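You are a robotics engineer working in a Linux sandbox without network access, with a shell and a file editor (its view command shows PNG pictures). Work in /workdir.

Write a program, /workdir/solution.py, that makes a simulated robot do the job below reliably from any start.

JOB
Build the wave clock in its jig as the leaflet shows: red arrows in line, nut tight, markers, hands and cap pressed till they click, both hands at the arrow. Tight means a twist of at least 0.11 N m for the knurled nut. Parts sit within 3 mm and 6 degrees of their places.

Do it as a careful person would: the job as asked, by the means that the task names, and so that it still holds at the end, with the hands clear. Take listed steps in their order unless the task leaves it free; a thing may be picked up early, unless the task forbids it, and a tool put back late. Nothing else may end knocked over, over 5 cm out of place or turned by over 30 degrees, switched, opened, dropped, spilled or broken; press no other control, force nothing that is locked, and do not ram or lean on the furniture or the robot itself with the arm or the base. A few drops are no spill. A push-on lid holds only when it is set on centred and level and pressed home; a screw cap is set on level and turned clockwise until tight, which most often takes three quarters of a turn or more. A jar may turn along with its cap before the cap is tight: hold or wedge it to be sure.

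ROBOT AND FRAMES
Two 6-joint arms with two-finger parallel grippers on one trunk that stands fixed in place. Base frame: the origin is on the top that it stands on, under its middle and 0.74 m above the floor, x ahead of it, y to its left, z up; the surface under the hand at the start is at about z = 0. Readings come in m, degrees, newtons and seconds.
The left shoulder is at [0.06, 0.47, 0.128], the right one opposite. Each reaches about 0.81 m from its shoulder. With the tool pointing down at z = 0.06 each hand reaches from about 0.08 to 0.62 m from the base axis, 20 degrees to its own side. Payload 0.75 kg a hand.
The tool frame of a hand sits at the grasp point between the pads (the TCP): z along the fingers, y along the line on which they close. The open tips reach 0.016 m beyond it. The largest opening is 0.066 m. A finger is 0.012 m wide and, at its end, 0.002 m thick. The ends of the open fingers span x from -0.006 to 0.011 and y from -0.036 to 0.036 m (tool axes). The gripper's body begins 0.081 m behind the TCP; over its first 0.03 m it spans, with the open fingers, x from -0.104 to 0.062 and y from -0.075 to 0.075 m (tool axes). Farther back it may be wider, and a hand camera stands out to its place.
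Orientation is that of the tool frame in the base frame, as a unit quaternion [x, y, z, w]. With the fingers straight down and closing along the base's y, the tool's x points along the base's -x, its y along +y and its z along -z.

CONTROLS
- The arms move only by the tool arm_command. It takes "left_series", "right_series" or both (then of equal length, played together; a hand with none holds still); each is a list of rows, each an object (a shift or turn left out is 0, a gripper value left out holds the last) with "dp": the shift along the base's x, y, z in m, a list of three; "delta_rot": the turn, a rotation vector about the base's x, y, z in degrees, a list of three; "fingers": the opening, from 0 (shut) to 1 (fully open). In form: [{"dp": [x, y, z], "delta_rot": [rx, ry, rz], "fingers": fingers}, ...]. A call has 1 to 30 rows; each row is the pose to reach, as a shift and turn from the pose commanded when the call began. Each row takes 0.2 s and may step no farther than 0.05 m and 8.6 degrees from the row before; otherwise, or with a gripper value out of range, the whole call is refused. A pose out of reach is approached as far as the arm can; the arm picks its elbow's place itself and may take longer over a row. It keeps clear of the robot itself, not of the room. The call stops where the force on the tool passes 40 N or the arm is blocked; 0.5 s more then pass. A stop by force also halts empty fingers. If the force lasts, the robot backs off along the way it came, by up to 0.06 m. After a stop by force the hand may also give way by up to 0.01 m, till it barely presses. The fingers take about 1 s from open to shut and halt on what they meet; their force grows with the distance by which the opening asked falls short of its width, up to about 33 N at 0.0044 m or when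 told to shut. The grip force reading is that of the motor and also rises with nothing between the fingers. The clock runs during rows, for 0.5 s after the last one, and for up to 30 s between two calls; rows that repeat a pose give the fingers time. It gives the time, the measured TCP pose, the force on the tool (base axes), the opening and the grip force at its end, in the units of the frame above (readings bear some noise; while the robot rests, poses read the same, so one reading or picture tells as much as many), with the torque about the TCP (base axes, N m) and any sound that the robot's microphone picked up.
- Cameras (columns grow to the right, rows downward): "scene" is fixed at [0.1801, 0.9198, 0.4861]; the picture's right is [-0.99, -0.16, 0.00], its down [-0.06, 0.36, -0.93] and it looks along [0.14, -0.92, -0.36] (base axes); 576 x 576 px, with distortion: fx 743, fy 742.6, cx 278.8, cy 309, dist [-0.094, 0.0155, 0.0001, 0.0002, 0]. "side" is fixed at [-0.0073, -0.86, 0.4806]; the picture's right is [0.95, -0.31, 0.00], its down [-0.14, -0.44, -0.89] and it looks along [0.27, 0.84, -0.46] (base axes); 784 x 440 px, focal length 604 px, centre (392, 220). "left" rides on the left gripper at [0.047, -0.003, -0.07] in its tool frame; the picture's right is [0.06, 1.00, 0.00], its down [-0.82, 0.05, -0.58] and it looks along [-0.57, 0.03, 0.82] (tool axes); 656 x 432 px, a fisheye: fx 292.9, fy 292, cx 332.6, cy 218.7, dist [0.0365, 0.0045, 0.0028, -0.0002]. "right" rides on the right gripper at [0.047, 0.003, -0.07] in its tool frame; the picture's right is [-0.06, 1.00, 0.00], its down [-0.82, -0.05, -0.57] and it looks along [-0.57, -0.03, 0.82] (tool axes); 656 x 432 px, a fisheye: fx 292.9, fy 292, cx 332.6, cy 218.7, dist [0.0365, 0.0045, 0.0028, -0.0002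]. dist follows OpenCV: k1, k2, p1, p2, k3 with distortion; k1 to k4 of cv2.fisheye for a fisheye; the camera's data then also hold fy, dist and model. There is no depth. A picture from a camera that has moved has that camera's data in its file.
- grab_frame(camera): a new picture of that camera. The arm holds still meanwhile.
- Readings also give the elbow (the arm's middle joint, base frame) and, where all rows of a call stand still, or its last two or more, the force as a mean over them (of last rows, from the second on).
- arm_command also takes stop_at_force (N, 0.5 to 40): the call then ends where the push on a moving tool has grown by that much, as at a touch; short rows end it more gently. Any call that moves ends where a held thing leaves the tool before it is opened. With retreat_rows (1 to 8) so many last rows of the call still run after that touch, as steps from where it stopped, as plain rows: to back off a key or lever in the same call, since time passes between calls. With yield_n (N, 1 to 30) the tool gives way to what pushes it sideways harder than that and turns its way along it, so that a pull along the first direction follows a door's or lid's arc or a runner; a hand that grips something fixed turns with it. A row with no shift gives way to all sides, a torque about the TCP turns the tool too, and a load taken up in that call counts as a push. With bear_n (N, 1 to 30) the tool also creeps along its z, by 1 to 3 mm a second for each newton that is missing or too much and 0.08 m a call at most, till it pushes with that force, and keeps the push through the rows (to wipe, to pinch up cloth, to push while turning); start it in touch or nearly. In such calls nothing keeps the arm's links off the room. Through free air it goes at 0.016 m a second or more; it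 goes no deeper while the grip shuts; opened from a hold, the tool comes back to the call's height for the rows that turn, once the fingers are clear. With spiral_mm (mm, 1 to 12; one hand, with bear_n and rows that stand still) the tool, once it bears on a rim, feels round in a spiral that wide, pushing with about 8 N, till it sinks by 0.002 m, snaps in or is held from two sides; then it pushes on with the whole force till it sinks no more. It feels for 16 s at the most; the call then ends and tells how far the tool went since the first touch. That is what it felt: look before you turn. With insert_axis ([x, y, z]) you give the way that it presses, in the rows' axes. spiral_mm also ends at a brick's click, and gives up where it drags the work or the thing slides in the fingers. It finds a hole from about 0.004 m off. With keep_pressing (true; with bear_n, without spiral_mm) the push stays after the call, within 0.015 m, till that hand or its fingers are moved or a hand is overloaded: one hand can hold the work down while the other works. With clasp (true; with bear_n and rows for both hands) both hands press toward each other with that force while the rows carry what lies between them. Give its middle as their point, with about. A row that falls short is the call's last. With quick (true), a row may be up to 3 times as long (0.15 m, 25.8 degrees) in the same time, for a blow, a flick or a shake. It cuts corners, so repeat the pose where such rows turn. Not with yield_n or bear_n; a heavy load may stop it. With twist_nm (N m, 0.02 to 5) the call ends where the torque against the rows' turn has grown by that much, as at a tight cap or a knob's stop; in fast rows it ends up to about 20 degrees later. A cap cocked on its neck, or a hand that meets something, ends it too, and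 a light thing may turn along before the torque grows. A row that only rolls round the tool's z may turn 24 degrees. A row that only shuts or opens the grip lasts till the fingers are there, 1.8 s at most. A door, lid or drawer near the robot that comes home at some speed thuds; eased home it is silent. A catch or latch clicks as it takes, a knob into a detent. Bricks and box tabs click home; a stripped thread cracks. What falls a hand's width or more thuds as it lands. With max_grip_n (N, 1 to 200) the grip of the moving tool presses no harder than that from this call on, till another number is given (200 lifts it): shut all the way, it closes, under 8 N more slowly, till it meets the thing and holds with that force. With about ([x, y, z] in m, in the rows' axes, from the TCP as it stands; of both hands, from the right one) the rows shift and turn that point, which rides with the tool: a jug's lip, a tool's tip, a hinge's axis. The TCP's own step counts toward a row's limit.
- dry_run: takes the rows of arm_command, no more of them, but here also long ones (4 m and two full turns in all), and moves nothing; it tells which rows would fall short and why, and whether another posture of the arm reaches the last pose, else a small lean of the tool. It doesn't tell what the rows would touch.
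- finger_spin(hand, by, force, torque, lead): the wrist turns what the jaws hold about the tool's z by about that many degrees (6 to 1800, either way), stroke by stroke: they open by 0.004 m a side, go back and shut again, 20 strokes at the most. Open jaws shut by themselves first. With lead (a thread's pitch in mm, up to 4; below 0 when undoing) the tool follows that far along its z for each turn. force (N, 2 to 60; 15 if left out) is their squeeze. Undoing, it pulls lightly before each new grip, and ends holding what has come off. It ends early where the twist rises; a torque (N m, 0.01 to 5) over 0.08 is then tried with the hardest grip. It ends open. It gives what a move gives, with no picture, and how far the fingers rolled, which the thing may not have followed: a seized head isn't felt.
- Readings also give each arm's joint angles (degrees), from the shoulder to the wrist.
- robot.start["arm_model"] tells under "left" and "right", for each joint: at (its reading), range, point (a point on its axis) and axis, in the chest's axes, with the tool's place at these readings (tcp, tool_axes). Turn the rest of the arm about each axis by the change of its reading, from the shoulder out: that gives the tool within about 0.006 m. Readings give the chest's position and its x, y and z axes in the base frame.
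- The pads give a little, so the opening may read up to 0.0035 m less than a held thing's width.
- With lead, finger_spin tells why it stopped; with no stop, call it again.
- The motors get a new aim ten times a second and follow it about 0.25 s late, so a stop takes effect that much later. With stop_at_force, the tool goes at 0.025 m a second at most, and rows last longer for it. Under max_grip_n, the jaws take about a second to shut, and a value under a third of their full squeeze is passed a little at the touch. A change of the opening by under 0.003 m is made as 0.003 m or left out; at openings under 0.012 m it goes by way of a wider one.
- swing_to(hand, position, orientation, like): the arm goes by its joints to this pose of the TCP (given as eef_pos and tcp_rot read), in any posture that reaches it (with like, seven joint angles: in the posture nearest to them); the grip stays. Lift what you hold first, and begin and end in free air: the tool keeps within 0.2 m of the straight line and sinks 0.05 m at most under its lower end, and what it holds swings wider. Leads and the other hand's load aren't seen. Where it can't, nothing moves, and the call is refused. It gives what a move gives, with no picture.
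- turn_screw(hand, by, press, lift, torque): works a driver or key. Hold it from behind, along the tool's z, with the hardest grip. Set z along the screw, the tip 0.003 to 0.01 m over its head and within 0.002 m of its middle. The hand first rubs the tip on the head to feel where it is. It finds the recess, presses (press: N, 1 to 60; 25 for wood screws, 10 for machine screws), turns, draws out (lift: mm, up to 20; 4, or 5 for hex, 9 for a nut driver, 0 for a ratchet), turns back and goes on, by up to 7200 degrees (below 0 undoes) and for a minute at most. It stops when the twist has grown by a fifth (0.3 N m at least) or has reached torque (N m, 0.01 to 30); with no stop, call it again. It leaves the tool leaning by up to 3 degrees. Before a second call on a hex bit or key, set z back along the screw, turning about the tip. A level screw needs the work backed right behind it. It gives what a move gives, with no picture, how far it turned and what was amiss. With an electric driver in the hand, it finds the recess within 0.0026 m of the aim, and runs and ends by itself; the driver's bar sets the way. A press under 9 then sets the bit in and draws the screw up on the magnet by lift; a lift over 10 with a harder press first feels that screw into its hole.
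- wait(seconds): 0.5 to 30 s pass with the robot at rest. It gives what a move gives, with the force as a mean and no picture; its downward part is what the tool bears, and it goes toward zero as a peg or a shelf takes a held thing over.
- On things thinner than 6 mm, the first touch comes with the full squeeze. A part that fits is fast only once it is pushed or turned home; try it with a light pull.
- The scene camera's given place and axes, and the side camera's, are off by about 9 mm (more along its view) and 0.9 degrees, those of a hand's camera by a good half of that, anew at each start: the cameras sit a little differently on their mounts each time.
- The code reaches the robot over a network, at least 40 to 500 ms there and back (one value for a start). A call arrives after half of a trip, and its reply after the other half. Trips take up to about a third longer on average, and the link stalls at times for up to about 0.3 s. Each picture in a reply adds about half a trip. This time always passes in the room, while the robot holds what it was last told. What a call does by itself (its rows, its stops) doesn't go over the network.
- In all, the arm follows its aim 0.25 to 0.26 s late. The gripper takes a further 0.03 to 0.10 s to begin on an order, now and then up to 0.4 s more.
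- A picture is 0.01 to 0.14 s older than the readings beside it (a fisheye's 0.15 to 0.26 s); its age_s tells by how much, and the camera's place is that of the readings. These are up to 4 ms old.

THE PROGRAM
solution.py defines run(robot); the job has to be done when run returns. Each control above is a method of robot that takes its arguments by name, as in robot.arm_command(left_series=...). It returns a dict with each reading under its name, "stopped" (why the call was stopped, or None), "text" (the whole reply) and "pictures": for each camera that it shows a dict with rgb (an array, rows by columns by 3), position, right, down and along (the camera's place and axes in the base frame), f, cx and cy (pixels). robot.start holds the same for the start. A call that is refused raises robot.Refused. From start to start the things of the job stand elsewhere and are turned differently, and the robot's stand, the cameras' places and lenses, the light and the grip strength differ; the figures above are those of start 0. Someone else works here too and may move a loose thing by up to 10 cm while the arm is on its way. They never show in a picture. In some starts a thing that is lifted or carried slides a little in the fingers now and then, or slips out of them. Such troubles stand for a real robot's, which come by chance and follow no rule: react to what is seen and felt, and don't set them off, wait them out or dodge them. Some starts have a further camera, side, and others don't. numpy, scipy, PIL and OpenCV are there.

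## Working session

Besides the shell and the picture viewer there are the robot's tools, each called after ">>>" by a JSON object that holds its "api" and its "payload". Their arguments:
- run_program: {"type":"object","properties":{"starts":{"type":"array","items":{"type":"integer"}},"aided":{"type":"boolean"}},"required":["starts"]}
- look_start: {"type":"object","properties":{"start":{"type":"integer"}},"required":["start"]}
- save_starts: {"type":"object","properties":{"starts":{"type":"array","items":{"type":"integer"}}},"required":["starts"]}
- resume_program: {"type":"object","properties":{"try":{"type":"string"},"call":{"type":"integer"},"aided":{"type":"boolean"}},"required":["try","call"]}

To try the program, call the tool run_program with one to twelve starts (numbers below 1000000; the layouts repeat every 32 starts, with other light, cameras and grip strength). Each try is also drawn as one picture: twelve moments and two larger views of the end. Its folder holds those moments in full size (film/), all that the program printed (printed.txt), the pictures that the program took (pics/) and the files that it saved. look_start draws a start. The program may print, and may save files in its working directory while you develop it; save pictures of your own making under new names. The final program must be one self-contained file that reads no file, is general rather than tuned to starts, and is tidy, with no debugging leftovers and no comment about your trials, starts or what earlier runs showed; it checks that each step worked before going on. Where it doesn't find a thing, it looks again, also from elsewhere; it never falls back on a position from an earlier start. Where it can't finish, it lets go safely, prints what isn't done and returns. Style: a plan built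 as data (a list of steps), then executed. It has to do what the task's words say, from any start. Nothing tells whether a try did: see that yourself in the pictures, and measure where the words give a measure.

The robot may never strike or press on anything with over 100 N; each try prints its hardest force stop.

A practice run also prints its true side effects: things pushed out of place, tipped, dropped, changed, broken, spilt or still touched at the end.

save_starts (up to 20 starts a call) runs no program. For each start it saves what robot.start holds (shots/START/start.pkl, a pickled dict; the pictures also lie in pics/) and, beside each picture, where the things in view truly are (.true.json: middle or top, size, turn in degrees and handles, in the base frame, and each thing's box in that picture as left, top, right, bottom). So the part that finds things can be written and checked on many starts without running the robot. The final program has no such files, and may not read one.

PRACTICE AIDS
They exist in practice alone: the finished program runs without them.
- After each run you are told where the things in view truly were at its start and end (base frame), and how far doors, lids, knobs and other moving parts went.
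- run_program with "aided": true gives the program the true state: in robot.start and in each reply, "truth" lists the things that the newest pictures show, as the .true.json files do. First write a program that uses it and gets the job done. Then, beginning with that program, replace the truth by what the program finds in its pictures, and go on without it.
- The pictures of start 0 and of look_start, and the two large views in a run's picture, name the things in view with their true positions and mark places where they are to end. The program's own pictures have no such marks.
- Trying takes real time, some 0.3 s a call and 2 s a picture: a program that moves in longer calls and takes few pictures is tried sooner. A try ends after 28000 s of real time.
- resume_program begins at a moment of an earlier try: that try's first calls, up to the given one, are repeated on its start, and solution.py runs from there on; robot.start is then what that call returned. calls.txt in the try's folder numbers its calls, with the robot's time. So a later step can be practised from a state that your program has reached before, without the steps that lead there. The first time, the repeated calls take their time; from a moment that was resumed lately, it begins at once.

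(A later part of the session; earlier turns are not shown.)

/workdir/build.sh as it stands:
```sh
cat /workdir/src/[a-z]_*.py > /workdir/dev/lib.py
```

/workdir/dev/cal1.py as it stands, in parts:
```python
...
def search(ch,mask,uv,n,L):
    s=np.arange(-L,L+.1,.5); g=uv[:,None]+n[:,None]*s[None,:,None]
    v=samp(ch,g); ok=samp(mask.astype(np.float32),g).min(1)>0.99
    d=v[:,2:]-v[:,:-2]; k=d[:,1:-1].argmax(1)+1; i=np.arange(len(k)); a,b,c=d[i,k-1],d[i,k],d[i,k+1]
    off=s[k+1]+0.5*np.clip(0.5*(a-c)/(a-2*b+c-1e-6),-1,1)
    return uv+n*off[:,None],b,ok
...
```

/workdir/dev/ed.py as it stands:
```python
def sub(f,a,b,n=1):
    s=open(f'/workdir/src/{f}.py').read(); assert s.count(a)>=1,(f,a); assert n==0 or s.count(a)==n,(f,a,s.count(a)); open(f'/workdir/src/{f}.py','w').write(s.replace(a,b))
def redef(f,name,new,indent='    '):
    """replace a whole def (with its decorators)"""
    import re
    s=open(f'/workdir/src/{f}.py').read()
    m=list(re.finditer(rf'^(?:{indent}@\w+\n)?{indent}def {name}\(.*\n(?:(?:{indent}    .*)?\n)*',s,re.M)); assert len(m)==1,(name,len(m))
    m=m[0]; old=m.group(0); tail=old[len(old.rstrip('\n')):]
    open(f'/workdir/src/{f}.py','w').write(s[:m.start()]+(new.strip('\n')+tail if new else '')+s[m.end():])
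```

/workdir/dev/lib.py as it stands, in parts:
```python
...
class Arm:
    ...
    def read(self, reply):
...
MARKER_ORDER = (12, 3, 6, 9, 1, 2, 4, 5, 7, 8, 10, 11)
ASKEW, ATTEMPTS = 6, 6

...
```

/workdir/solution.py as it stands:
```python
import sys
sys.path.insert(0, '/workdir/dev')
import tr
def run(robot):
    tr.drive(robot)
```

```bash
cd /workdir; cmp dev/lib.py tmp/solution_ctx16b.py && echo same; wc -l dev/lib.py; sed -n 1,40p dev/lib.py; echo ...; grep -n "#" dev/lib.py | grep -v "# -----" | cut -c1-200; echo ...; grep -n "print(\|open(\|pickle\|import \|truth\|sleep\|np.load\|imread\|imwrite" dev/lib.py | cut -c1-160
```

```text
same
2416 dev/lib.py
"""Builds the wave clock in its jig.

The hand cameras first calibrate both arms on the jig, the trays and the dial. The leaflet's steps
are then drawn up as a list and carried out one by one, each checked by sight before the next.
Lengths are in metres and angles in degrees unless a name or a comment says otherwise.
"""
import itertools
import re
from contextlib import suppress
from dataclasses import dataclass
from functools import lru_cache, partial

import cv2
import numpy as np
from scipy import ndimage
from scipy.spatial.transform import Rotation

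# ---------------------------------------------------------------- geometry

MM = 0.001
X, Y, Z = np.eye(3)
DOWN = np.diag([-1.0, 1.0, -1.0])


def turn(vector):
    """Rotation matrix of a rotation vector."""
    return cv2.Rodrigues(np.radians(np.asarray(vector, float)))[0]


def turn_of(matrix):
    """Rotation vector of a rotation matrix."""
    return Rotation.from_matrix(matrix).as_rotvec(degrees=True)


def norm(v):
    return np.linalg.norm(v, axis=-1)


def unit(v):
    v = np.asarray(v, float)
...
276:# Edges of a finger, in millimetres from its pad's plane (tool axes): across the tip, up the far side, up the back.
538:# A shape gives a thing's edges as seen from an eye (both in its own frame), each with the sort of step it shows.
671:# So many rows at rest let an arm come to a standstill before a picture.
1020:# Cross-sections of a finger in millimetres: z, then its x range and its y range from the pad's plane.
1028:# The robot does not let its hands come nearer to its shoulders than this.
1060:# Ways of looking at a place: the tool's pitch, roll and yaw.
1065:# Where each landmark is looked for: by which arm, and within which ranges of x and y.
1279:# Places that the survey looks at, and by which arm; those of the second round only if something is still missing.
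1486:# A landmark counts as seen in its place if this share of its edges is found.
1489:# The room that a hand should keep at its sides and below it: what is wished for first, what just suffices last.
1491:# How far a part may be tipped when it is let go of on the table. From an angle at which it cannot rest, it falls back to the one before.
1873:# The dial's rim is gripped at one of so many places, a notch apart.
1875:# Forces down and sideways: straight pushes on a part in the grip, and those with the fingertips, which rock a stiff part in the end.
1880:# A push-fit part that has sunk to less than this above its seat has found its way in.
1882:# Where it is set down, one try after the other: millimetres from its seat towards the arm's shoulder, and across that.
...
7:import itertools
8:import re
9:from contextlib import suppress
10:from dataclasses import dataclass
11:from functools import lru_cache, partial
13:import cv2
14:import numpy as np
15:from scipy import ndimage
16:from scipy.spatial.transform import Rotation
1325:def footprint(kind, yaw):
1440:        answers = np.array([cv2.filter2D(tones, -1, footprint(kind, yaw), borderType=cv2.BORDER_REPLICATE) for yaw in yaws])
2280:            print('All parts are found to be home, though one was not heard to click.')
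2385:                print(f'Setback: {setback}.')
2416:    print('Not done: ' + '; '.join(name for name, _ in steps) + '.' if steps else 'The clock is built.')
```

```bash
cd /workdir; python3 - <<'E'
import ast,re,collections
s=open('dev/lib.py').read(); t=ast.parse(s)
names=collections.Counter(re.findall(r'[A-Za-z_]\w*',s))
defs=[n.name for n in ast.walk(t) if isinstance(n,(ast.FunctionDef,ast.ClassDef))]
for n in t.body:
    if isinstance(n,ast.Assign):
        defs+=[x.id for g in n.targets for x in ast.walk(g) if isinstance(x,ast.Name)]
    if isinstance(n,(ast.Import,ast.ImportFrom)): defs+=[(a.asname or a.name).split('.')[0] for a in n.names]
print('unused:',[d for d in defs if names[d]<2 and not d.startswith('__')])
for f in ast.walk(t):
    if isinstance(f,ast.FunctionDef):
        loads={x.id for x in ast.walk(f) if isinstance(x,ast.Name) and isinstance(x.ctx,ast.Load)}
        un=[a.arg for a in f.args.args if a.arg not in loads and a.arg!='self']+[x.id for x in ast.walk(f) if isinstance(x,ast.Name) and isinstance(x.ctx,ast.Store) and x.id not in loads and x.id!='_']
        if un: print(f.name,un)
print('longest lines',sorted(map(len,s.split('\n')))[-5:])
print([l.strip()[:150] for l in s.split('\n') if re.search(r'\b(trial|run \d|start \d|starts? showed|earlier run|debug|TODO|hack|practice)\b',l,re.I)])
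E
```

```text
unused: ['make_colour', 'make_smooth', 'make_light', 'make_shade', 'make_tint', 'make_warmth', 'make_hue', 'make_bench', 'make_wood', 'make_black', 'make_gold', 'make_steel', 'make_red', 'make_clear']
finger_shape ['eye']
longest lines [169, 171, 172, 176, 206]
[]
```

```bash
cd /workdir; awk '/^#48[5-9]|^#49|^#5[0-5]/' runs/063_start335/log.txt | grep -v "fit refit" | cut -c1-250; echo; grep -n "has no way" -B7 -A9 runs/063_start324/log.txt | grep -v "fit refit" | cut -c1-230; sed -n '/def headroom/,/def looks/p' dev/lib.py | head -120
```

```text
#486   let_go [115.0, -74.5, 5.2] yaw90.0 tilt0.1 miss [-0.0, 0.6, -1.1]
#493   examine large marker 0.79 [115.3, -75.2, 5.8] yaw0.0 tilt0.1 d [0.3, -0.2, -0.5]
#493   plan_move large marker [115.3, -75.2, 5.8] yaw0.0 tilt0.1 left gripyaw  lean 5/5 depth 3.5 to dial [305.4, 191.9, 55.0] yaw-47.0 tilt0.0 q [85. 43. 64. -4. 70. -5.] [ 50.   7. 112.  -5.  57.   4.] cpu1.5
#496   fit take large marker d [0.0, 0.0, 0.0] [0. 0. 0.] sup 0.00/0 -> [115.3, -75.2, 5.8] yaw0.0 tilt0.1
#496 PRINT Setback: the large marker is no longer where it was seen.
#496 RECOVER
#503   examine large marker 0.03 [115.3, -75.2, 5.8] yaw0.0 tilt0.1 d [0.0, 0.0, 0.0]
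#516   examine large marker 0.71 [29.8, -69.3, 10.0] yaw-0.0 tilt180.0 d [-2.1, -2.5, 3.9]
#516   plan_move large marker [29.8, -69.3, 10.0] yaw-0.0 tilt180.0 dial NONE cpu0.1
#516   plan_move large marker [29.8, -69.3, 10.0] yaw-0.0 tilt180.0 table NONE cpu0.1
#516   plan_move large marker [29.8, -69.3, 10.0] yaw-0.0 tilt180.0 table NONE cpu0.1
#516   plan_move large marker [29.8, -69.3, 10.0] yaw-0.0 tilt180.0 table NONE cpu0.1
#516   plan_move large marker [29.8, -69.3, 10.0] yaw-0.0 tilt180.0 table NONE cpu0.1
#516   plan_move large marker [29.8, -69.3, 10.0] yaw-0.0 tilt180.0 table NONE cpu0.1
#516   plan_move large marker [29.8, -69.3, 10.0] yaw-0.0 tilt180.0 table NONE cpu0.1
#516   plan_move large marker [29.8, -69.3, 10.0] yaw-0.0 tilt180.0 right gripyaw  lean 35/55 depth 1.5 to table [119.3, -72.5, 9.0] yaw-150.0 tilt90.0 q [ 76.  21. 113.  45.  54.  65.] [  67.   48.   71.   31.  106. -144.] cpu1.6
#517   NOTE right None ["right hand out of reach, approached as far as the arm can: row 28 (row 28: the arm would meet the robot's body; short by 0.004 m and 0.0 degrees)"] at [40.5, -72.3, 62.2] w 0.0306
#517 PRINT Setback: the right arm was stopped: out of reach.
#517 RECOVER
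#523   examine large marker 0.71 [29.9, -69.1, 10.0] yaw-0.0 tilt179.9 d [0.2, 0.2, -0.1]
#523   plan_move large marker [29.9, -69.1, 10.0] yaw-0.0 tilt179.9 dial NONE cpu0.1
#523   plan_move large marker [29.9, -69.1, 10.0] yaw-0.0 tilt179.9 table NONE cpu0.1
#523   plan_move large marker [29.9, -69.1, 10.0] yaw-0.0 tilt179.9 table NONE cpu0.1
#523   plan_move large marker [29.9, -69.1, 10.0] yaw-0.0 tilt179.9 table NONE cpu0.1
#523   plan_move large marker [29.9, -69.1, 10.0] yaw-0.0 tilt179.9 table NONE cpu0.1
#523   plan_move large marker [29.9, -69.1, 10.0] yaw-0.0 tilt179.9 table NONE cpu0.1
#523   plan_move large marker [29.9, -69.1, 10.0] yaw-0.0 tilt179.9 table NONE cpu0.1
#523   plan_move large marker [29.9, -69.1, 10.0] yaw-0.0 tilt179.9 right gripyaw  lean 55/35 depth -0.5 to table [116.3, -70.2, 9.0] yaw75.0 tilt90.0 q [  71.   34.  102.   52.   77. -134.] [ 81.  44.  70.   4. 101.   8.] cpu1.3
#524   NOTE right None ["right hand out of reach, approached as far as the arm can: row 30 (row 30: the arm would meet the robot's body; short by 0.006 m and 0.0 degrees)"] at [40.9, -69.7, 67.3] w 0.0306
#524 PRINT Setback: the right arm was stopped: out of reach.
#524 RECOVER
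#531   examine large marker 0.70 [29.9, -69.1, 9.9] yaw-0.0 tilt179.9 d [-0.0, 0.0, -0.0]
#531   plan_move large marker [29.9, -69.1, 9.9] yaw-0.0 tilt179.9 dial NONE cpu0.1
#531   plan_move large marker [29.9, -69.1, 9.9] yaw-0.0 tilt179.9 table NONE cpu0.1
#531   plan_move large marker [29.9, -69.1, 9.9] yaw-0.0 tilt179.9 table NONE cpu0.1
#531   plan_move large marker [29.9, -69.1, 9.9] yaw-0.0 tilt179.9 table NONE cpu0.1
#531   plan_move large marker [29.9, -69.1, 9.9] yaw-0.0 tilt179.9 table NONE cpu0.1
#531   plan_move large marker [29.9, -69.1, 9.9] yaw-0.0 tilt179.9 table NONE cpu0.1
#531   plan_move large marker [29.9, -69.1, 9.9] yaw-0.0 tilt179.9 table NONE cpu0.1
#531   plan_move large marker [29.9, -69.1, 9.9] yaw-0.0 tilt179.9 right gripyaw  lean 35/55 depth 1.5 to table [119.3, -72.5, 9.0] yaw-150.0 tilt90.0 q [ 80.  13. 127.  60.  33.  78.] [  67.   48.   71.   31.  106. -144.] cpu1.5
#534   fit take large marker d [-0.4, 0.4, 0.0] [-0. -0. -0.] sup 0.56/40 -> [29.5, -68.7, 9.9] yaw-0.0 tilt179.9
#537   take w 0.0166 cpu0.2
#540   fit measure_load large marker d [0.1, -0.0, -1.4] [-0.   0.8  0. ] sup 0.98/46 -> [0.1, -0.0, -1.4]
#542   let_go [119.0, -71.8, 9.2] yaw43.5 tilt90.2 miss [-0.4, 0.7, 0.2]
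#550   examine large marker 0.67 [117.8, -71.9, 8.8] yaw15.2 tilt90.1 d [-1.6, 0.6, -0.2]
#550   plan_move large marker [117.8, -71.9, 8.8] yaw15.2 tilt90.1 dial NONE cpu0.1
#550   plan_move large marker [117.8, -71.9, 8.8] yaw15.2 tilt90.1 right gripyaw  lean 40/50 depth 6.0 to table [115.0, -75.0, 6.3] yaw-150.0 tilt0.0 q [102.  17. 123. -60.  45. -57.] [  68.   45.   75.   29.  101. -144.] cpu2.1
#553   fit take large marker d [-0.7, 0.0, 0.0] [0.  0.  1.7] sup 0.58/47 -> [117.1, -71.9, 8.8] yaw16.9 tilt90.1
#556   take w 0.0166 cpu0.2
#559   fit measure_load large marker d [0.1, 0.0, -0.4] [-0.1  1.7  0. ] sup 0.65/35 -> [0.1, 0.0, -0.4]

182-#540   take w 0.0167 cpu0.2
183-#542   fit measure_load large marker d [-1.2, -0.1, -4.3] [ 0. -0. -0.] sup 0.65/30 -> [-1.2, -0.1, -4.3]
184-#544   let_go [115.8, -75.0, 6.4] yaw74.9 tilt0.1 miss [0.9, -0.1, 0.2]
185-#551   examine large marker 0.43 [116.6, -66.1, 8.7] yaw103.5 tilt90.0 d [1.6, 8.9, 2.4]
186-#551   plan_move large marker [116.6, -66.1, 8.7] yaw103.5 tilt90.0 dial NONE cpu0.1
187-#551   plan_move large marker [116.6, -66.1, 8.7] yaw103.5 tilt90.0 right gripyaw  lean 35/55 depth 6.0 to table [115.0, -75.0, 6.3] yaw-165.0 tilt0.0 q [ 77.   8. 135.  69.  10.  96.] [  64.   42.   85.   38.   94. -141.] cpu
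188-#554   fit take large marker d [3.1, 1.2, 0.0] [-0.  -0.   0.2] sup 0.30/24 -> [119.7, -64.9, 8.7] yaw103.7 tilt90.0
189:#556 PRINT Setback: the right arm has no way to [ 0.118 -0.079  0.015].
190-#556 RECOVER
191-#563   examine large marker 0.79 [116.4, -70.2, 6.1] yaw77.7 tilt44.0 d [-0.2, -4.1, -2.6]
192-#563   plan_move large marker [116.4, -70.2, 6.1] yaw77.7 tilt44.0 left gripyaw  lean 24/20 depth 2.5 to dial [355.0, 147.7, 55.0] yaw-47.0 tilt0.0 q [ 79.  30.  90.  19.  40. -35.] [46. 36. 69.  4. 97. -4.] cpu1.3
193-#566   fit take large marker d [0.4, 0.9, -0.0] [-0.  0.  0.] sup 1.00/72 -> [116.8, -69.3, 6.1] yaw77.8 tilt44.0
194-#572   take w 0.0164 cpu0.2
195-#574   fit measure_load large marker d [-0.3, 0.1, 2.3] [-0.   0.5  0. ] sup 1.00/43 -> [-0.3, 0.1, 2.3]
    def headroom(self, arm, pose):
        """How far an arm with its tool at this pose stays from the tall things, itself and where it once fell short; negative if out of reach."""
        q = arm.joints(pose)
        if not in_range(q):
            return -1.0
        hand, tall = pose(hand_points(0.04)[::3]), self.tall_solids()
        centres, radii = limb_balls(self.cal, arm.side, q)
        upper_arm = np.vstack([SHOULDER[arm.side] + np.outer([0, 0.5], centres[0] - SHOULDER[arm.side]), centres[:3]])
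        barred = [norm(np.maximum(pose.p - end.p, [-1, -1, 0])) + norm(turn_of(pose.R @ end.R.T)) / 1000 - 0.01 for end in arm.dead_ends]
        return min(gap(tall + KEEP_OUT, hand), gap(tall + [TABLE], centres[3:], radii[3:]), norm(hand[:, None] - upper_arm).min() - 0.045, *barred)

    def route(self, arm, start, goal):
        """Waypoints up, across as low as is safe, and down to the goal; None if there are none."""
        shoulder, solids = SHOULDER[arm.side], self.solids()
        least = min(0.015, self.headroom(arm, goal) - 0.003, max(self.headroom(arm, start), 0) - 0.003)
        skin = np.vstack([hand_points(arm.width)[::2], hand_points(FULL_OPENING)[::2] if arm.load is None else arm.load.points()])
        for detour, height in itertools.product((None, 0.34, 0.26), CRUISING_HEIGHTS):
            across = [pose.shifted(Z * max(0, height - pose.p[2])) for pose in (start, goal)]
            first, last = map(arm.joints, across)
            if first is None or not in_range(last) or (start.p[2] < height and not in_range(first)):
                continue
            if detour:
                middle = self.cal.tool(arm.side, (first + last) / 2)
                outward = heading(np.clip(bearing(middle.p - shoulder) * SENSE[arm.side], -70, 65) * SENSE[arm.side])
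                across.insert(1, Pose(shoulder * [1, 1, 0] + detour * outward + Z * max(pose.p[2] for pose in across), middle.R))
            ways = [arm.way(a, b, 0.025) for a, b in zip(across, across[1:])]
            if None in ways or not arm.reaches(goal):
                continue
            poses = sum(ways, across[:1])
            if all(gap(solids, pose(skin)) > 0.019 for pose in poses) and all(self.headroom(arm, pose) > least for pose in poses[2::2]):
                stops = across + [goal]
                return [b for a, b in zip([start] + stops, stops) if norm(b.p - a.p) > 0.002 or norm(turn_of(b.R @ a.R.T)) > 1] or [goal]
        return None

    def travel(self, arm, goal, alone=True, **options):
        """Takes an arm to the goal by a clear route, after sending the other arm out of the way."""
        other = arm.other
        if alone and abs(other.pose.p[1] - goal.p[1]) < 0.45 and norm(other.pose.p - REST[other.side].p) > 0.03:
            self.travel(other, REST[other.side], alone=False)
        stops = self.route(arm, arm.pose, goal)
        if stops is None:
            raise Setback(f'the {arm.side} arm has no clear way to {goal.p.round(3)}')
        arm.go(*stops, **options)

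    def viewpoints(self, arm, target, distance, views=VIEWS):
        """Tool poses, clear of everything and short of full stretch, from which an arm's camera sees the target."""
        for farther, (pitch, roll, yaw) in itertools.product((1, 1.35), views):
            pose = arm.view_of(target, distance * farther, pitch, roll, yaw)
            clear = self.headroom(arm, pose) > 0.025 and gap(self.solids(), pose(hand_points(FULL_OPENING))) > 0.02
            if clear and arm.joints(pose)[2] > 32 and self.route(arm, arm.pose, pose):
                yield pose

    def looks(self, arm, target, distance, count, views=VIEWS, apart=0):
```

```bash
cd /workdir/dev; grep -l "each checked by sight before" ../src/*.py; python3 - <<'E'
from ed import *
sub('a_geometry','each checked by sight before the next.','each checked by sight, feel or sound.')
sub('k_job','ASKEW, ATTEMPTS = 6, 6','ASKEW, ATTEMPTS = 6, 8')
E
cd ..; sh build.sh; diff tmp/solution_ctx16b.py dev/lib.py; cp dev/lib.py solution.py; cp dev/lib.py tmp/solution_ctx16c.py; mkdir -p /tmp/iso && cp solution.py /tmp/iso/ && (cd /tmp/iso && python3 -I -c "import sys; sys.path.insert(0,'.'); import solution; print('imports alone', solution.run)")
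```

```text
../src/a_geometry.py
4c4
< are then drawn up as a list and carried out one by one, each checked by sight before the next.
---
> are then drawn up as a list and carried out one by one, each checked by sight, feel or sound.
1885c1885
< ASKEW, ATTEMPTS = 6, 6
---
> ASKEW, ATTEMPTS = 6, 8
Traceback (most recent call last):
  File "<string>", line 1, in <module>
    import sys; sys.path.insert(0,'.'); import solution; print('imports alone', solution.run)
                                        ^^^^^^^^^^^^^^^
  File "/tmp/iso/solution.py", line 13, in <module>
    import cv2
ModuleNotFoundError: No module named 'cv2'
```

>>> {"api": "run_program", "payload": {"starts": [336,337,338,339,340,341,342,343,344,345,346,347]}}

```text
start 336: the program ran to its end; ended at 2123 s after 867 calls; force stops 0; side effects: none; picture: runs/064_start336/film.png
truly, at the start (base frame, m): clock movement middle [0.255, -0.351, 0.027], turned -162.0 degrees; poured clock dial middle [0.32, 0.358, 0.043], turned -113.0 degrees; rubber washer middle [0.381, -0.068, 0.018], turned -85.0 degrees; brass washer middle [0.386, -0.128, 0.017], turned -85.0 degrees; knurled nut middle [0.392, -0.188, 0.019], turned -85.0 degrees; large hour marker middle [0.112, 0.008, 0.008], turned -25.0 degrees; large hour marker middle [0.144, -0.082, 0.008], turned 90.0 degrees; large hour marker middle [0.024, -0.08, 0.008], turned 21.0 degrees; large hour marker middle [0.075, -0.163, 0.008], turned 78.0 degrees; small hour marker middle [0.146, 0.062, 0.008], turned -177.0 degrees; small hour marker middle [0.248, -0.123, 0.014], turned -93.0 degrees; small hour marker middle [0.246, -0.163, 0.014], turned -93.0 degrees; small hour marker middle [0.145, -0.208, 0.008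], turned 170.0 degrees; small hour marker middle [0.249, -0.03, 0.006], turned 173.0 degrees; small hour marker middle [0.288, -0.125, 0.014], turned -93.0 degrees; small hour marker middle [0.286, -0.165, 0.014], turned -93.0 degrees
truly, at the end (base frame, m): clock movement middle [0.31, 0.1, 0.057], turned -90.0 degrees; poured clock dial middle [0.3, 0.099, 0.052], turned -89.0 degrees; rubber washer middle [0.299, 0.099, 0.048], turned -53.0 degrees; brass washer middle [0.3, 0.099, 0.056], turned -51.0 degrees; knurled nut middle [0.299, 0.1, 0.059], turned -78.0 degrees; large hour marker middle [0.396, 0.101, 0.057], turned 6.0 degrees; large hour marker middle [0.301, 0.003, 0.057], turned 76.0 degrees; large hour marker middle [0.204, 0.097, 0.057], turned 37.0 degrees; large hour marker middle [0.298, 0.195, 0.057], turned 125.0 degrees; small hour marker middle [0.253, 0.015, 0.057], turned -160.0 degrees; small hour marker middle [0.217, 0.05, 0.057], turned -78.0 degrees; small hour marker middle [0.216, 0.146, 0.057], turned -33.0 degrees; small hour marker middle [0.382, 0.149, 0.057], turned -129.0 degrees; small hour marker middle [0.384, 0.053, 0.057], turned -159.0 degrees; small hour marker middle [0.349, 0.017, 0.057], turned -91.0 degrees; small hour marker middle [0.25, 0.182, 0.057], turned -32.0 degrees
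The clock is built.

start 337: the program ran to its end; ended at 2238 s after 960 calls; force stops 0; side effects: none; picture: runs/064_start337/film.png
truly, at the start (base frame, m): clock movement middle [0.117, -0.201, 0.027], turned -147.0 degrees; poured clock dial middle [0.305, 0.325, 0.043], turned -134.0 degrees; rubber washer middle [0.401, -0.144, 0.018], turned -92.0 degrees; brass washer middle [0.399, -0.204, 0.017], turned -92.0 degrees; knurled nut middle [0.398, -0.264, 0.019], turned -92.0 degrees; large hour marker middle [0.129, -0.037, 0.008], turned -22.0 degrees; large hour marker middle [0.225, -0.162, 0.008], turned 14.0 degrees; large hour marker middle [0.252, -0.21, 0.014], turned -90.0 degrees; large hour marker middle [0.331, -0.347, 0.008], turned 136.0 degrees; small hour marker middle [0.214, -0.059, 0.008], turned 46.0 degrees; small hour marker middle [0.292, -0.17, 0.014], turned -90.0 degrees; small hour marker middle [0.292, -0.21, 0.014], turned -90.0 degrees; small hour marker middle [0.292, -0.25, 0.014], turned -90.0 degrees; small hour marker middle [0.332, -0.13, 0.014], turned -90.0 degrees; small hour marker middle [0.332, -0.17, 0.014], turned -90.0 degrees; small hour marker middle [0.332, -0.21, 0.014], turned -90.0 degrees
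truly, at the end (base frame, m): clock movement middle [0.36, 0.05, 0.057], turned -90.0 degrees; poured clock dial middle [0.35, 0.049, 0.052], turned -92.0 degrees; rubber washer middle [0.349, 0.05, 0.048], turned -55.0 degrees; brass washer middle [0.35, 0.049, 0.056], turned -54.0 degrees; knurled nut middle [0.349, 0.05, 0.059], turned -61.0 degrees; large hour marker middle [0.254, 0.052, 0.057], turned 6.0 degrees; large hour marker middle [0.446, 0.046, 0.057], turned -112.0 degrees; large hour marker middle [0.347, -0.047, 0.057], turned -77.0 degrees; large hour marker middle [0.353, 0.145, 0.057], turned 159.0 degrees; small hour marker middle [0.3, -0.033, 0.057], turned 45.0 degrees; small hour marker middle [0.265, 0.003, 0.057], turned -77.0 degrees; small hour marker middle [0.268, 0.099, 0.057], turned -32.0 degrees; small hour marker middle [0.4, 0.131, 0.057], turned -17.0 degrees; small hour marker middle [0.432, -0.001, 0.057], turned -77.0 degrees; small hour marker middle [0.396, -0.035, 0.057], turned -91.0 degrees; small hour marker middle [0.304, 0.134, 0.057], turned -17.0 degrees
Setback: no hand can bring the large marker to its place.
The clock is built.

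start 338: the program ran to its end; ended at 2267 s after 1009 calls; force stops 0; side effects: none; picture: runs/064_start338/film.png
truly, at the start (base frame, m): clock movement middle [0.032, -0.208, 0.027], turned -91.0 degrees; poured clock dial middle [0.331, 0.401, 0.043], turned -107.0 degrees; rubber washer middle [0.354, -0.111, 0.018], turned -89.0 degrees; brass washer middle [0.356, -0.171, 0.017], turned -89.0 degrees; knurled nut middle [0.357, -0.231, 0.019], turned -89.0 degrees; large hour marker middle [0.101, -0.018, 0.008], turned 41.0 degrees; large hour marker middle [0.114, -0.085, 0.014], turned -88.0 degrees; large hour marker middle [0.116, -0.125, 0.014], turned -88.0 degrees; large hour marker middle [0.261, -0.22, 0.008], turned -38.0 degrees; small hour marker middle [0.152, -0.043, 0.014], turned -88.0 degrees; small hour marker middle [0.154, -0.083, 0.014], turned -88.0 degrees; small hour marker middle [0.156, -0.123, 0.014], turned -88.0 degrees; small hour marker middle [0.196, -0.308, 0.008], turned 147.0 degrees; small hour marker middle [0.246, -0.089, 0.008], turned 107.0 degrees; small hour marker middle [0.194, -0.082, 0.014], turned -88.0 degrees; small hour marker middle [0.196, -0.122, 0.014], turned -88.0 degrees
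truly, at the end (base frame, m): clock movement middle [0.31, 0.1, 0.057], turned -90.0 degrees; poured clock dial middle [0.3, 0.099, 0.052], turned -89.0 degrees; rubber washer middle [0.3, 0.1, 0.048], turned -42.0 degrees; brass washer middle [0.3, 0.099, 0.056], turned -30.0 degrees; knurled nut middle [0.299, 0.1, 0.059], turned -49.0 degrees; large hour marker middle [0.396, 0.102, 0.057], turned 1.0 degrees; large hour marker middle [0.302, 0.003, 0.057], turned -115.0 degrees; large hour marker middle [0.204, 0.097, 0.057], turned -70.0 degrees; large hour marker middle [0.297, 0.195, 0.057], turned 23.0 degrees; small hour marker middle [0.254, 0.015, 0.057], turned -70.0 degrees; small hour marker middle [0.218, 0.049, 0.057], turned -86.0 degrees; small hour marker middle [0.25, 0.181, 0.057], turned -70.0 degrees; small hour marker middle [0.382, 0.149, 0.057], turned -153.0 degrees; small hour marker middle [0.384, 0.054, 0.057], turned 139.0 degrees; small hour marker middle [0.35, 0.017, 0.057], turned -71.0 degrees; small hour marker middle [0.215, 0.145, 0.057], turned -70.0 degrees
Setback: the right arm was stopped: out of reach.
The clock is built.

start 339: the program ran to its end; ended at 2306 s after 962 calls; force stops 0; side effects: none; picture: runs/064_start339/film.png
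truly, at the start (base frame, m): clock movement middle [0.107, -0.285, 0.027], turned 15.0 degrees; poured clock dial middle [0.265, 0.336, 0.043], turned -105.0 degrees; rubber washer middle [0.36, -0.095, 0.018], turned -90.0 degrees; brass washer middle [0.36, -0.155, 0.017], turned -90.0 degrees; knurled nut middle [0.36, -0.215, 0.019], turned -90.0 degrees; large hour marker middle [0.14, 0.0, 0.008], turned 6.0 degrees; large hour marker middle [0.145, -0.071, 0.008], turned -95.0 degrees; large hour marker middle [0.103, -0.152, 0.008], turned -80.0 degrees; large hour marker middle [0.281, -0.296, 0.008], turned -24.0 degrees; small hour marker middle [0.242, -0.08, 0.014], turned -90.0 degrees; small hour marker middle [0.242, -0.12, 0.014], turned -90.0 degrees; small hour marker middle [0.242, -0.16, 0.014], turned -90.0 degrees; small hour marker middle [0.242, -0.2, 0.014], turned -90.0 degrees; small hour marker middle [0.327, -0.068, 0.008], turned -134.0 degrees; small hour marker middle [0.282, -0.12, 0.014], turned -90.0 degrees; small hour marker middle [0.282, -0.16, 0.014], turned -90.0 degrees
truly, at the end (base frame, m): clock movement middle [0.31, 0.1, 0.057], turned -90.0 degrees; poured clock dial middle [0.299, 0.099, 0.052], turned -91.0 degrees; rubber washer middle [0.299, 0.1, 0.048], turned -37.0 degrees; brass washer middle [0.3, 0.1, 0.056], turned -37.0 degrees; knurled nut middle [0.299, 0.1, 0.059], turned -21.0 degrees; large hour marker middle [0.395, 0.098, 0.057], turned 35.0 degrees; large hour marker middle [0.298, 0.003, 0.057], turned -95.0 degrees; large hour marker middle [0.203, 0.101, 0.057], turned -125.0 degrees; large hour marker middle [0.301, 0.195, 0.057], turned 51.0 degrees; small hour marker middle [0.347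, 0.016, 0.057], turned -114.0 degrees; small hour marker middle [0.251, 0.017, 0.057], turned -76.0 degrees; small hour marker middle [0.217, 0.148, 0.057], turned -45.0 degrees; small hour marker middle [0.348, 0.182, 0.057], turned -34.0 degrees; small hour marker middle [0.382, 0.051, 0.057], turned -1.0 degrees; small hour marker middle [0.216, 0.052, 0.057], turned -76.0 degrees; small hour marker middle [0.252, 0.183, 0.057], turned -30.0 degrees
The clock is built.

start 340: the program ran to its end; ended at 2064 s after 914 calls; force stops 0; side effects: none; picture: runs/064_start340/film.png
truly, at the start (base frame, m): clock movement middle [0.05, -0.126, 0.027], turned -105.0 degrees; poured clock dial middle [0.353, 0.325, 0.043], turned -144.0 degrees; rubber washer middle [0.43, -0.163, 0.018], turned -93.0 degrees; brass washer middle [0.428, -0.223, 0.017], turned -93.0 degrees; knurled nut middle [0.425, -0.283, 0.019], turned -93.0 degrees; large hour marker middle [0.242, -0.117, 0.008], turned 44.0 degrees; large hour marker middle [0.133, -0.049, 0.008], turned -20.0 degrees; large hour marker middle [0.263, -0.224, 0.014], turned -89.0 degrees; large hour marker middle [0.263, -0.264, 0.014], turned -89.0 degrees; small hour marker middle [0.302, -0.144, 0.014], turned -89.0 degrees; small hour marker middle [0.302, -0.184, 0.014], turned -89.0 degrees; small hour marker middle [0.303, -0.224, 0.014], turned -89.0 degrees; small hour marker middle [0.303, -0.264, 0.014], turned -89.0 degrees; small hour marker middle [0.455, -0.046, 0.008], turned 6.0 degrees; small hour marker middle [0.342, -0.183, 0.014], turned -89.0 degrees; small hour marker middle [0.343, -0.223, 0.014], turned -89.0 degrees
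truly, at the end (base frame, m): clock movement middle [0.36, 0.049, 0.057], turned -90.0 degrees; poured clock dial middle [0.349, 0.049, 0.052], turned -88.0 degrees; rubber washer middle [0.349, 0.049, 0.048], turned -62.0 degrees; brass washer middle [0.349, 0.049, 0.056], turned -50.0 degrees; knurled nut middle [0.349, 0.049, 0.059], turned -65.0 degrees; large hour marker middle [0.445, 0.052, 0.057], turned -29.0 degrees; large hour marker middle [0.253, 0.046, 0.057], turned -3.0 degrees; large hour marker middle [0.352, -0.047, 0.057], turned -86.0 degrees; large hour marker middle [0.346, 0.145, 0.057], turned 2.0 degrees; small hour marker middle [0.4, -0.033, 0.057], turned -102.0 degrees; small hour marker middle [0.304, -0.036, 0.057], turned -72.0 degrees; small hour marker middle [0.265, 0.094, 0.057], turned -59.0 degrees; small hour marker middle [0.431, 0.1, 0.057], turned 2.0 degrees; small hour marker middle [0.434, 0.004, 0.057], turned -37.0 degrees; small hour marker middle [0.268, -0.002, 0.057], turned -58.0 degrees; small hour marker middle [0.299, 0.131, 0.057], turned -27.0 degrees
The clock is built.

start 341: the program ran to its end; ended at 2065 s after 834 calls; force stops 0; side effects: none; picture: runs/064_start341/film.png
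truly, at the start (base frame, m): clock movement middle [0.515, -0.426, 0.027], turned 108.0 degrees; poured clock dial middle [0.26, 0.246, 0.043], turned -94.0 degrees; rubber washer middle [0.456, -0.115, 0.018], turned -99.0 degrees; brass washer middle [0.447, -0.174, 0.017], turned -99.0 degrees; knurled nut middle [0.437, -0.234, 0.019], turned -99.0 degrees; large hour marker middle [0.139, 0.001, 0.008], turned 88.0 degrees; large hour marker middle [0.163, -0.058, 0.008], turned 36.0 degrees; large hour marker middle [0.177, -0.146, 0.008], turned -180.0 degrees; large hour marker middle [0.255, -0.277, 0.008], turned -15.0 degrees; small hour marker middle [0.281, -0.087, 0.008], turned 101.0 degrees; small hour marker middle [0.292, -0.17, 0.014], turned -90.0 degrees; small hour marker middle [0.292, -0.21, 0.014], turned -90.0 degrees; small hour marker middle [0.292, -0.25, 0.014], turned -90.0 degrees; small hour marker middle [0.376, -0.079, 0.006], turned -117.0 degrees; small hour marker middle [0.332, -0.17, 0.014], turned -90.0 degrees; small hour marker middle [0.332, -0.21, 0.014], turned -90.0 degrees
truly, at the end (base frame, m): clock movement middle [0.36, 0.05, 0.057], turned -90.0 degrees; poured clock dial middle [0.349, 0.05, 0.052], turned -88.0 degrees; rubber washer middle [0.349, 0.049, 0.048], turned -53.0 degrees; brass washer middle [0.349, 0.05, 0.056], turned -50.0 degrees; knurled nut middle [0.349, 0.05, 0.059], turned -56.0 degrees; large hour marker middle [0.253, 0.046, 0.057], turned 106.0 degrees; large hour marker middle [0.445, 0.053, 0.057], turned 68.0 degrees; large hour marker middle [0.353, -0.046, 0.057], turned 168.0 degrees; large hour marker middle [0.345, 0.145, 0.057], turned 6.0 degrees; small hour marker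 middle [0.434, 0.005, 0.057], turned 89.0 degrees; small hour marker middle [0.304, -0.035, 0.057], turned -73.0 degrees; small hour marker middle [0.264, 0.094, 0.057], turned -43.0 degrees; small hour marker middle [0.394, 0.134, 0.057], turned -14.0 degrees; small hour marker middle [0.268, -0.002, 0.057], turned 73.0 degrees; small hour marker middle [0.4, -0.032, 0.057], turned -88.0 degrees; small hour marker middle [0.298, 0.131, 0.057], turned -28.0 degrees
The clock is built.

start 342: the program ran to its end; ended at 2273 s after 980 calls; force stops 0; side effects: none; picture: runs/064_start342/film.png
truly, at the start (base frame, m): clock movement middle [0.259, -0.284, 0.027], turned -115.0 degrees; poured clock dial middle [0.254, 0.354, 0.043], turned -86.0 degrees; rubber washer middle [0.445, -0.127, 0.018], turned -98.0 degrees; brass washer middle [0.437, -0.187, 0.017], turned -98.0 degrees; knurled nut middle [0.429, -0.246, 0.019], turned -98.0 degrees; large hour marker middle [0.185, 0.076, 0.008], turned 169.0 degrees; large hour marker middle [0.251, -0.027, 0.008], turned 42.0 degrees; large hour marker middle [0.136, -0.124, 0.008], turned -9.0 degrees; large hour marker middle [0.175, -0.086, 0.008], turned -88.0 degrees; small hour marker middle [0.292, -0.08, 0.014], turned -90.0 degrees; small hour marker middle [0.212, -0.022, 0.008], turned 24.0 degrees; small hour marker middle [0.292, -0.16, 0.014], turned -90.0 degrees; small hour marker middle [0.148, -0.158, 0.008], turned 162.0 degrees; small hour marker middle [0.385, -0.073, 0.006], turned 91.0 degrees; small hour marker middle [0.441, -0.029, 0.008], turned -158.0 degrees; small hour marker middle [0.332, -0.16, 0.014], turned -90.0 degrees
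truly, at the end (base frame, m): clock movement middle [0.36, 0.099, 0.057], turned -90.0 degrees; poured clock dial middle [0.349, 0.099, 0.052], turned -90.0 degrees; rubber washer middle [0.349, 0.099, 0.048], turned -52.0 degrees; brass washer middle [0.349, 0.099, 0.056], turned -51.0 degrees; knurled nut middle [0.349, 0.099, 0.059], turned -12.0 degrees; large hour marker middle [0.348, 0.003, 0.057], turned -177.0 degrees; large hour marker middle [0.445, 0.099, 0.057], turned 71.0 degrees; large hour marker middle [0.349, 0.195, 0.057], turned 20.0 degrees; large hour marker middle [0.253, 0.1, 0.057], turned -73.0 degrees; small hour marker middle [0.3, 0.017, 0.057], turned -90.0 degrees; small hour marker middle [0.265, 0.052, 0.057], turned 40.0 degrees; small hour marker middle [0.266, 0.148, 0.057], turned -121.0 degrees; small hour marker middle [0.432, 0.147, 0.057], turned -169.0 degrees; small hour marker middle [0.396, 0.016, 0.057], turned 123.0 degrees; small hour marker middle [0.432, 0.051, 0.057], turned -158.0 degrees; small hour marker middle [0.301, 0.183, 0.057], turned -105.0 degrees
Setback: the knurled nut does not go over the shaft.
Setback: the left arm has no clear way to [0.291 0.187 0.095].
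Setback: the left arm has no clear way to [0.291 0.187 0.095].
The clock is built.

start 343: the program ran to its end; ended at 2094 s after 873 calls; force stops 0; side effects: none; picture: runs/064_start343/film.png
truly, at the start (base frame, m): clock movement middle [0.111, -0.291, 0.027], turned -138.0 degrees; poured clock dial middle [0.309, 0.303, 0.043], turned -113.0 degrees; rubber washer middle [0.409, -0.142, 0.018], turned -90.0 degrees; brass washer middle [0.409, -0.202, 0.017], turned -90.0 degrees; knurled nut middle [0.409, -0.262, 0.019], turned -90.0 degrees; large hour marker middle [0.198, -0.069, 0.008], turned 51.0 degrees; large hour marker middle [0.144, -0.134, 0.008], turned -27.0 degrees; large hour marker middle [0.098, -0.086, 0.008], turned 129.0 degrees; large hour marker middle [0.271, -0.332, 0.008], turned -61.0 degrees; small hour marker middle [0.292, -0.13, 0.014], turned -90.0 degrees; small hour marker middle [0.292, -0.17, 0.014], turned -90.0 degrees; small hour marker middle [0.292, -0.21, 0.014], turned -90.0 degrees; small hour marker middle [0.224, -0.227, 0.008], turned 86.0 degrees; small hour marker middle [0.427, 0.023, 0.014], turned -88.0 degrees; small hour marker middle [0.267, -0.06, 0.008], turned 169.0 degrees; small hour marker middle [0.332, -0.21, 0.014], turned -90.0 degrees
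truly, at the end (base frame, m): clock movement middle [0.36, 0.05, 0.057], turned -90.0 degrees; poured clock dial middle [0.349, 0.05, 0.052], turned -90.0 degrees; rubber washer middle [0.349, 0.05, 0.048], turned -57.0 degrees; brass washer middle [0.349, 0.05, 0.056], turned -53.0 degrees; knurled nut middle [0.349, 0.05, 0.059], turned -51.0 degrees; large hour marker middle [0.445, 0.05, 0.057], turned -6.0 degrees; large hour marker middle [0.349, -0.046, 0.057], turned -42.0 degrees; large hour marker middle [0.253, 0.05, 0.057], turned 159.0 degrees; large hour marker middle [0.349, 0.146, 0.057], turned 13.0 degrees; small hour marker middle [0.397, -0.034, 0.057], turned -90.0 degrees; small hour marker middle [0.266, 0.002, 0.057], turned -60.0 degrees; small hour marker middle [0.266, 0.098, 0.057], turned -31.0 degrees; small hour marker middle [0.432, 0.098, 0.057], turned 146.0 degrees; small hour marker middle [0.301, -0.033, 0.057], turned -163.0 degrees; small hour marker middle [0.432, 0.002, 0.057], turned 168.0 degrees; small hour marker middle [0.301, 0.133, 0.057], turned -15.0 degrees
The clock is built.

start 344: the program ran to its end; ended at 1986 s after 854 calls; force stops 0; side effects: none; picture: runs/064_start344/film.png
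truly, at the start (base frame, m): clock movement middle [0.214, -0.362, 0.027], turned 69.0 degrees; poured clock dial middle [0.138, 0.236, 0.043], turned -88.0 degrees; rubber washer middle [0.334, -0.126, 0.018], turned -93.0 degrees; brass washer middle [0.33, -0.185, 0.017], turned -93.0 degrees; knurled nut middle [0.326, -0.245, 0.019], turned -93.0 degrees; large hour marker middle [0.083, -0.037, 0.008], turned 29.0 degrees; large hour marker middle [0.094, -0.26, 0.008], turned 22.0 degrees; large hour marker middle [0.0, -0.097, 0.008], turned -94.0 degrees; large hour marker middle [0.003, -0.265, 0.008], turned -150.0 degrees; small hour marker middle [0.229, -0.094, 0.006], turned -121.0 degrees; small hour marker middle [0.215, -0.184, 0.014], turned -92.0 degrees; small hour marker middle [0.213, -0.224, 0.014], turned -92.0 degrees; small hour marker middle [0.212, -0.264, 0.014], turned -92.0 degrees; small hour marker middle [0.256, -0.146, 0.014], turned -92.0 degrees; small hour marker middle [0.255, -0.186, 0.014], turned -92.0 degrees; small hour marker middle [0.253, -0.226, 0.014], turned -92.0 degrees
truly, at the end (base frame, m): clock movement middle [0.26, 0.05, 0.057], turned -90.0 degrees; poured clock dial middle [0.25, 0.049, 0.052], turned -91.0 degrees; rubber washer middle [0.249, 0.05, 0.048], turned -48.0 degrees; brass washer middle [0.25, 0.049, 0.056], turned -34.0 degrees; knurled nut middle [0.249, 0.05, 0.059], turned -49.0 degrees; large hour marker middle [0.346, 0.047, 0.057], turned 116.0 degrees; large hour marker middle [0.154, 0.051, 0.057], turned 109.0 degrees; large hour marker middle [0.247, -0.047, 0.057], turned -79.0 degrees; large hour marker middle [0.252, 0.145, 0.057], turned 150.0 degrees; small hour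 marker middle [0.332, -0.001, 0.057], turned 42.0 degrees; small hour marker middle [0.2, -0.033, 0.057], turned -79.0 degrees; small hour marker middle [0.168, 0.099, 0.057], turned -81.0 degrees; small hour marker middle [0.334, 0.095, 0.057], turned -49.0 degrees; small hour marker middle [0.296, -0.035, 0.057], turned -93.0 degrees; small hour marker middle [0.165, 0.003, 0.057], turned -79.0 degrees; small hour marker middle [0.204, 0.133, 0.057], turned -33.0 degrees
Setback: the large marker is no longer where it was seen.
The clock is built.

start 345: the program ran to its end; ended at 2448 s after 928 calls; force stops 0; side effects: none; picture: runs/064_start345/film.png
truly, at the start (base frame, m): clock movement middle [0.224, -0.34, 0.027], turned -74.0 degrees; poured clock dial middle [0.226, 0.225, 0.043], turned -131.0 degrees; rubber washer middle [0.492, -0.153, 0.018], turned -102.0 degrees; brass washer middle [0.479, -0.212, 0.017], turned -102.0 degrees; knurled nut middle [0.467, -0.271, 0.019], turned -102.0 degrees; large hour marker middle [0.239, -0.078, 0.008], turned 125.0 degrees; large hour marker middle [0.155, -0.074, 0.008], turned -118.0 degrees; large hour marker middle [0.206, -0.218, 0.008], turned -98.0 degrees; large hour marker middle [0.129, -0.211, 0.008], turned -12.0 degrees; small hour marker middle [0.227, -0.017, 0.008], turned 122.0 degrees; small hour marker middle [0.292, -0.17, 0.014], turned -90.0 degrees; small hour marker middle [0.292, -0.21, 0.014], turned -90.0 degrees; small hour marker middle [0.391, -0.302, 0.008], turned -76.0 degrees; small hour marker middle [0.366, -0.122, 0.008], turned 107.0 degrees; small hour marker middle [0.332, -0.17, 0.014], turned -90.0 degrees; small hour marker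 middle [0.332, -0.21, 0.014], turned -90.0 degrees
truly, at the end (base frame, m): clock movement middle [0.36, 0.05, 0.057], turned -90.0 degrees; poured clock dial middle [0.35, 0.049, 0.052], turned -91.0 degrees; rubber washer middle [0.349, 0.049, 0.048], turned -53.0 degrees; brass washer middle [0.35, 0.049, 0.056], turned -56.0 degrees; knurled nut middle [0.349, 0.05, 0.059], turned -60.0 degrees; large hour marker middle [0.446, 0.048, 0.057], turned 158.0 degrees; large hour marker middle [0.349, -0.047, 0.057], turned -133.0 degrees; large hour marker middle [0.254, 0.05, 0.057], turned -83.0 degrees; large hour marker middle [0.351, 0.145, 0.057], turned -89.0 degrees; small hour marker middle [0.301, -0.034, 0.057], turned 150.0 degrees; small hour marker middle [0.266, 0.002, 0.057], turned -77.0 degrees; small hour marker middle [0.267, 0.098, 0.057], turned -32.0 degrees; small hour marker middle [0.433, 0.096, 0.057], turned 22.0 degrees; small hour marker middle [0.432, 0.0, 0.057], turned 151.0 degrees; small hour marker middle [0.397, -0.035, 0.057], turned -76.0 degrees; small hour marker middle [0.303, 0.133, 0.057], turned -16.0 degrees
Setback: the large marker is no longer where it was seen.
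The clock is built.

start 346: the program ran to its end; ended at 2549 s after 951 calls; force stops 0; side effects: none; picture: runs/064_start346/film.png
truly, at the start (base frame, m): clock movement middle [0.296, -0.384, 0.027], turned -137.0 degrees; poured clock dial middle [0.383, 0.282, 0.043], turned -101.0 degrees; rubber washer middle [0.418, -0.131, 0.018], turned -91.0 degrees; brass washer middle [0.418, -0.191, 0.017], turned -91.0 degrees; knurled nut middle [0.417, -0.251, 0.019], turned -91.0 degrees; large hour marker middle [0.194, 0.018, 0.008], turned 159.0 degrees; large hour marker middle [0.242, -0.063, 0.008], turned 124.0 degrees; large hour marker middle [0.129, -0.209, 0.008], turned -123.0 degrees; large hour marker middle [0.132, -0.145, 0.008], turned -74.0 degrees; small hour marker middle [0.364, -0.088, 0.008], turned 14.0 degrees; small hour marker middle [0.292, -0.17, 0.014], turned -90.0 degrees; small hour marker middle [0.292, -0.21, 0.014], turned -90.0 degrees; small hour marker middle [0.292, -0.25, 0.014], turned -90.0 degrees; small hour marker middle [0.332, -0.13, 0.014], turned -90.0 degrees; small hour marker middle [0.332, -0.17, 0.014], turned -90.0 degrees; small hour marker middle [0.332, -0.21, 0.014], turned -90.0 degrees
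truly, at the end (base frame, m): clock movement middle [0.36, 0.049, 0.057], turned -90.0 degrees; poured clock dial middle [0.349, 0.05, 0.052], turned -89.0 degrees; rubber washer middle [0.35, 0.049, 0.048], turned -56.0 degrees; brass washer middle [0.349, 0.05, 0.056], turned -52.0 degrees; knurled nut middle [0.349, 0.049, 0.059], turned -66.0 degrees; large hour marker middle [0.35, -0.046, 0.057], turned 144.0 degrees; large hour marker middle [0.445, 0.051, 0.057], turned 125.0 degrees; large hour marker middle [0.348, 0.146, 0.057], turned -77.0 degrees; large hour marker middle [0.253, 0.048, 0.057], turned -74.0 degrees; small hour marker middle [0.433, 0.003, 0.057], turned -14.0 degrees; small hour marker middle [0.302, -0.034, 0.057], turned -74.0 degrees; small hour marker middle [0.265, 0.097, 0.057], turned -45.0 degrees; small hour marker middle [0.431, 0.099, 0.057], turned 67.0 degrees; small hour marker middle [0.398, -0.033, 0.057], turned -89.0 degrees; small hour marker middle [0.267, 0.001, 0.057], turned -74.0 degrees; small hour marker middle [0.3, 0.132, 0.057], turned -14.0 degrees
Setback: the small marker is no longer where it was seen.
The clock is built.

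start 347: the program ran to its end; ended at 1811 s after 807 calls; force stops 0; side effects: none; picture: runs/064_start347/film.png
truly, at the start (base frame, m): clock movement middle [0.213, -0.434, 0.027], turned 109.0 degrees; poured clock dial middle [0.348, 0.311, 0.043], turned -137.0 degrees; rubber washer middle [0.411, -0.169, 0.018], turned -88.0 degrees; brass washer middle [0.413, -0.229, 0.017], turned -88.0 degrees; knurled nut middle [0.414, -0.289, 0.019], turned -88.0 degrees; large hour marker middle [0.229, -0.104, 0.008], turned 130.0 degrees; large hour marker middle [0.252, -0.22, 0.014], turned -90.0 degrees; large hour marker middle [0.149, -0.25, 0.008], turned -9.0 degrees; large hour marker middle [0.128, -0.206, 0.008], turned 20.0 degrees; small hour marker middle [0.292, -0.18, 0.014], turned -90.0 degrees; small hour marker middle [0.292, -0.22, 0.014], turned -90.0 degrees; small hour marker middle [0.292, -0.26, 0.014], turned -90.0 degrees; small hour marker middle [0.292, -0.3, 0.014], turned -90.0 degrees; small hour marker middle [0.43, -0.092, 0.008], turned -56.0 degrees; small hour marker middle [0.332, -0.22, 0.014], turned -90.0 degrees; small hour marker middle [0.361, -0.276, 0.008], turned -151.0 degrees
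truly, at the end (base frame, m): clock movement middle [0.36, 0.0, 0.057], turned -90.0 degrees; poured clock dial middle [0.35, -0.001, 0.052], turned -92.0 degrees; rubber washer middle [0.35, -0.001, 0.048], turned -53.0 degrees; brass washer middle [0.35, -0.001, 0.056], turned -51.0 degrees; knurled nut middle [0.349, 0.0, 0.059], turned -63.0 degrees; large hour marker middle [0.446, -0.003, 0.057], turned 129.0 degrees; large hour marker middle [0.347, -0.097, 0.057], turned -76.0 degrees; large hour marker middle [0.352, 0.095, 0.057], turned 34.0 degrees; large hour marker middle [0.254, 0.002, 0.057], turned 19.0 degrees; small hour marker middle [0.395, -0.085, 0.057], turned -91.0 degrees; small hour marker middle [0.299, -0.082, 0.057], turned -76.0 degrees; small hour marker middle [0.268, 0.05, 0.057], turned -61.0 degrees; small hour marker middle [0.4, 0.081, 0.057], turned -16.0 degrees; small hour marker middle [0.431, -0.051, 0.057], turned -129.0 degrees; small hour marker middle [0.265, -0.046, 0.057], turned -78.0 degrees; small hour marker middle [0.304, 0.084, 0.057], turned -92.0 degrees
Setback: the rubber washer does not go over the shaft.
Setback: the small marker has not gone in.
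The clock is built.
```

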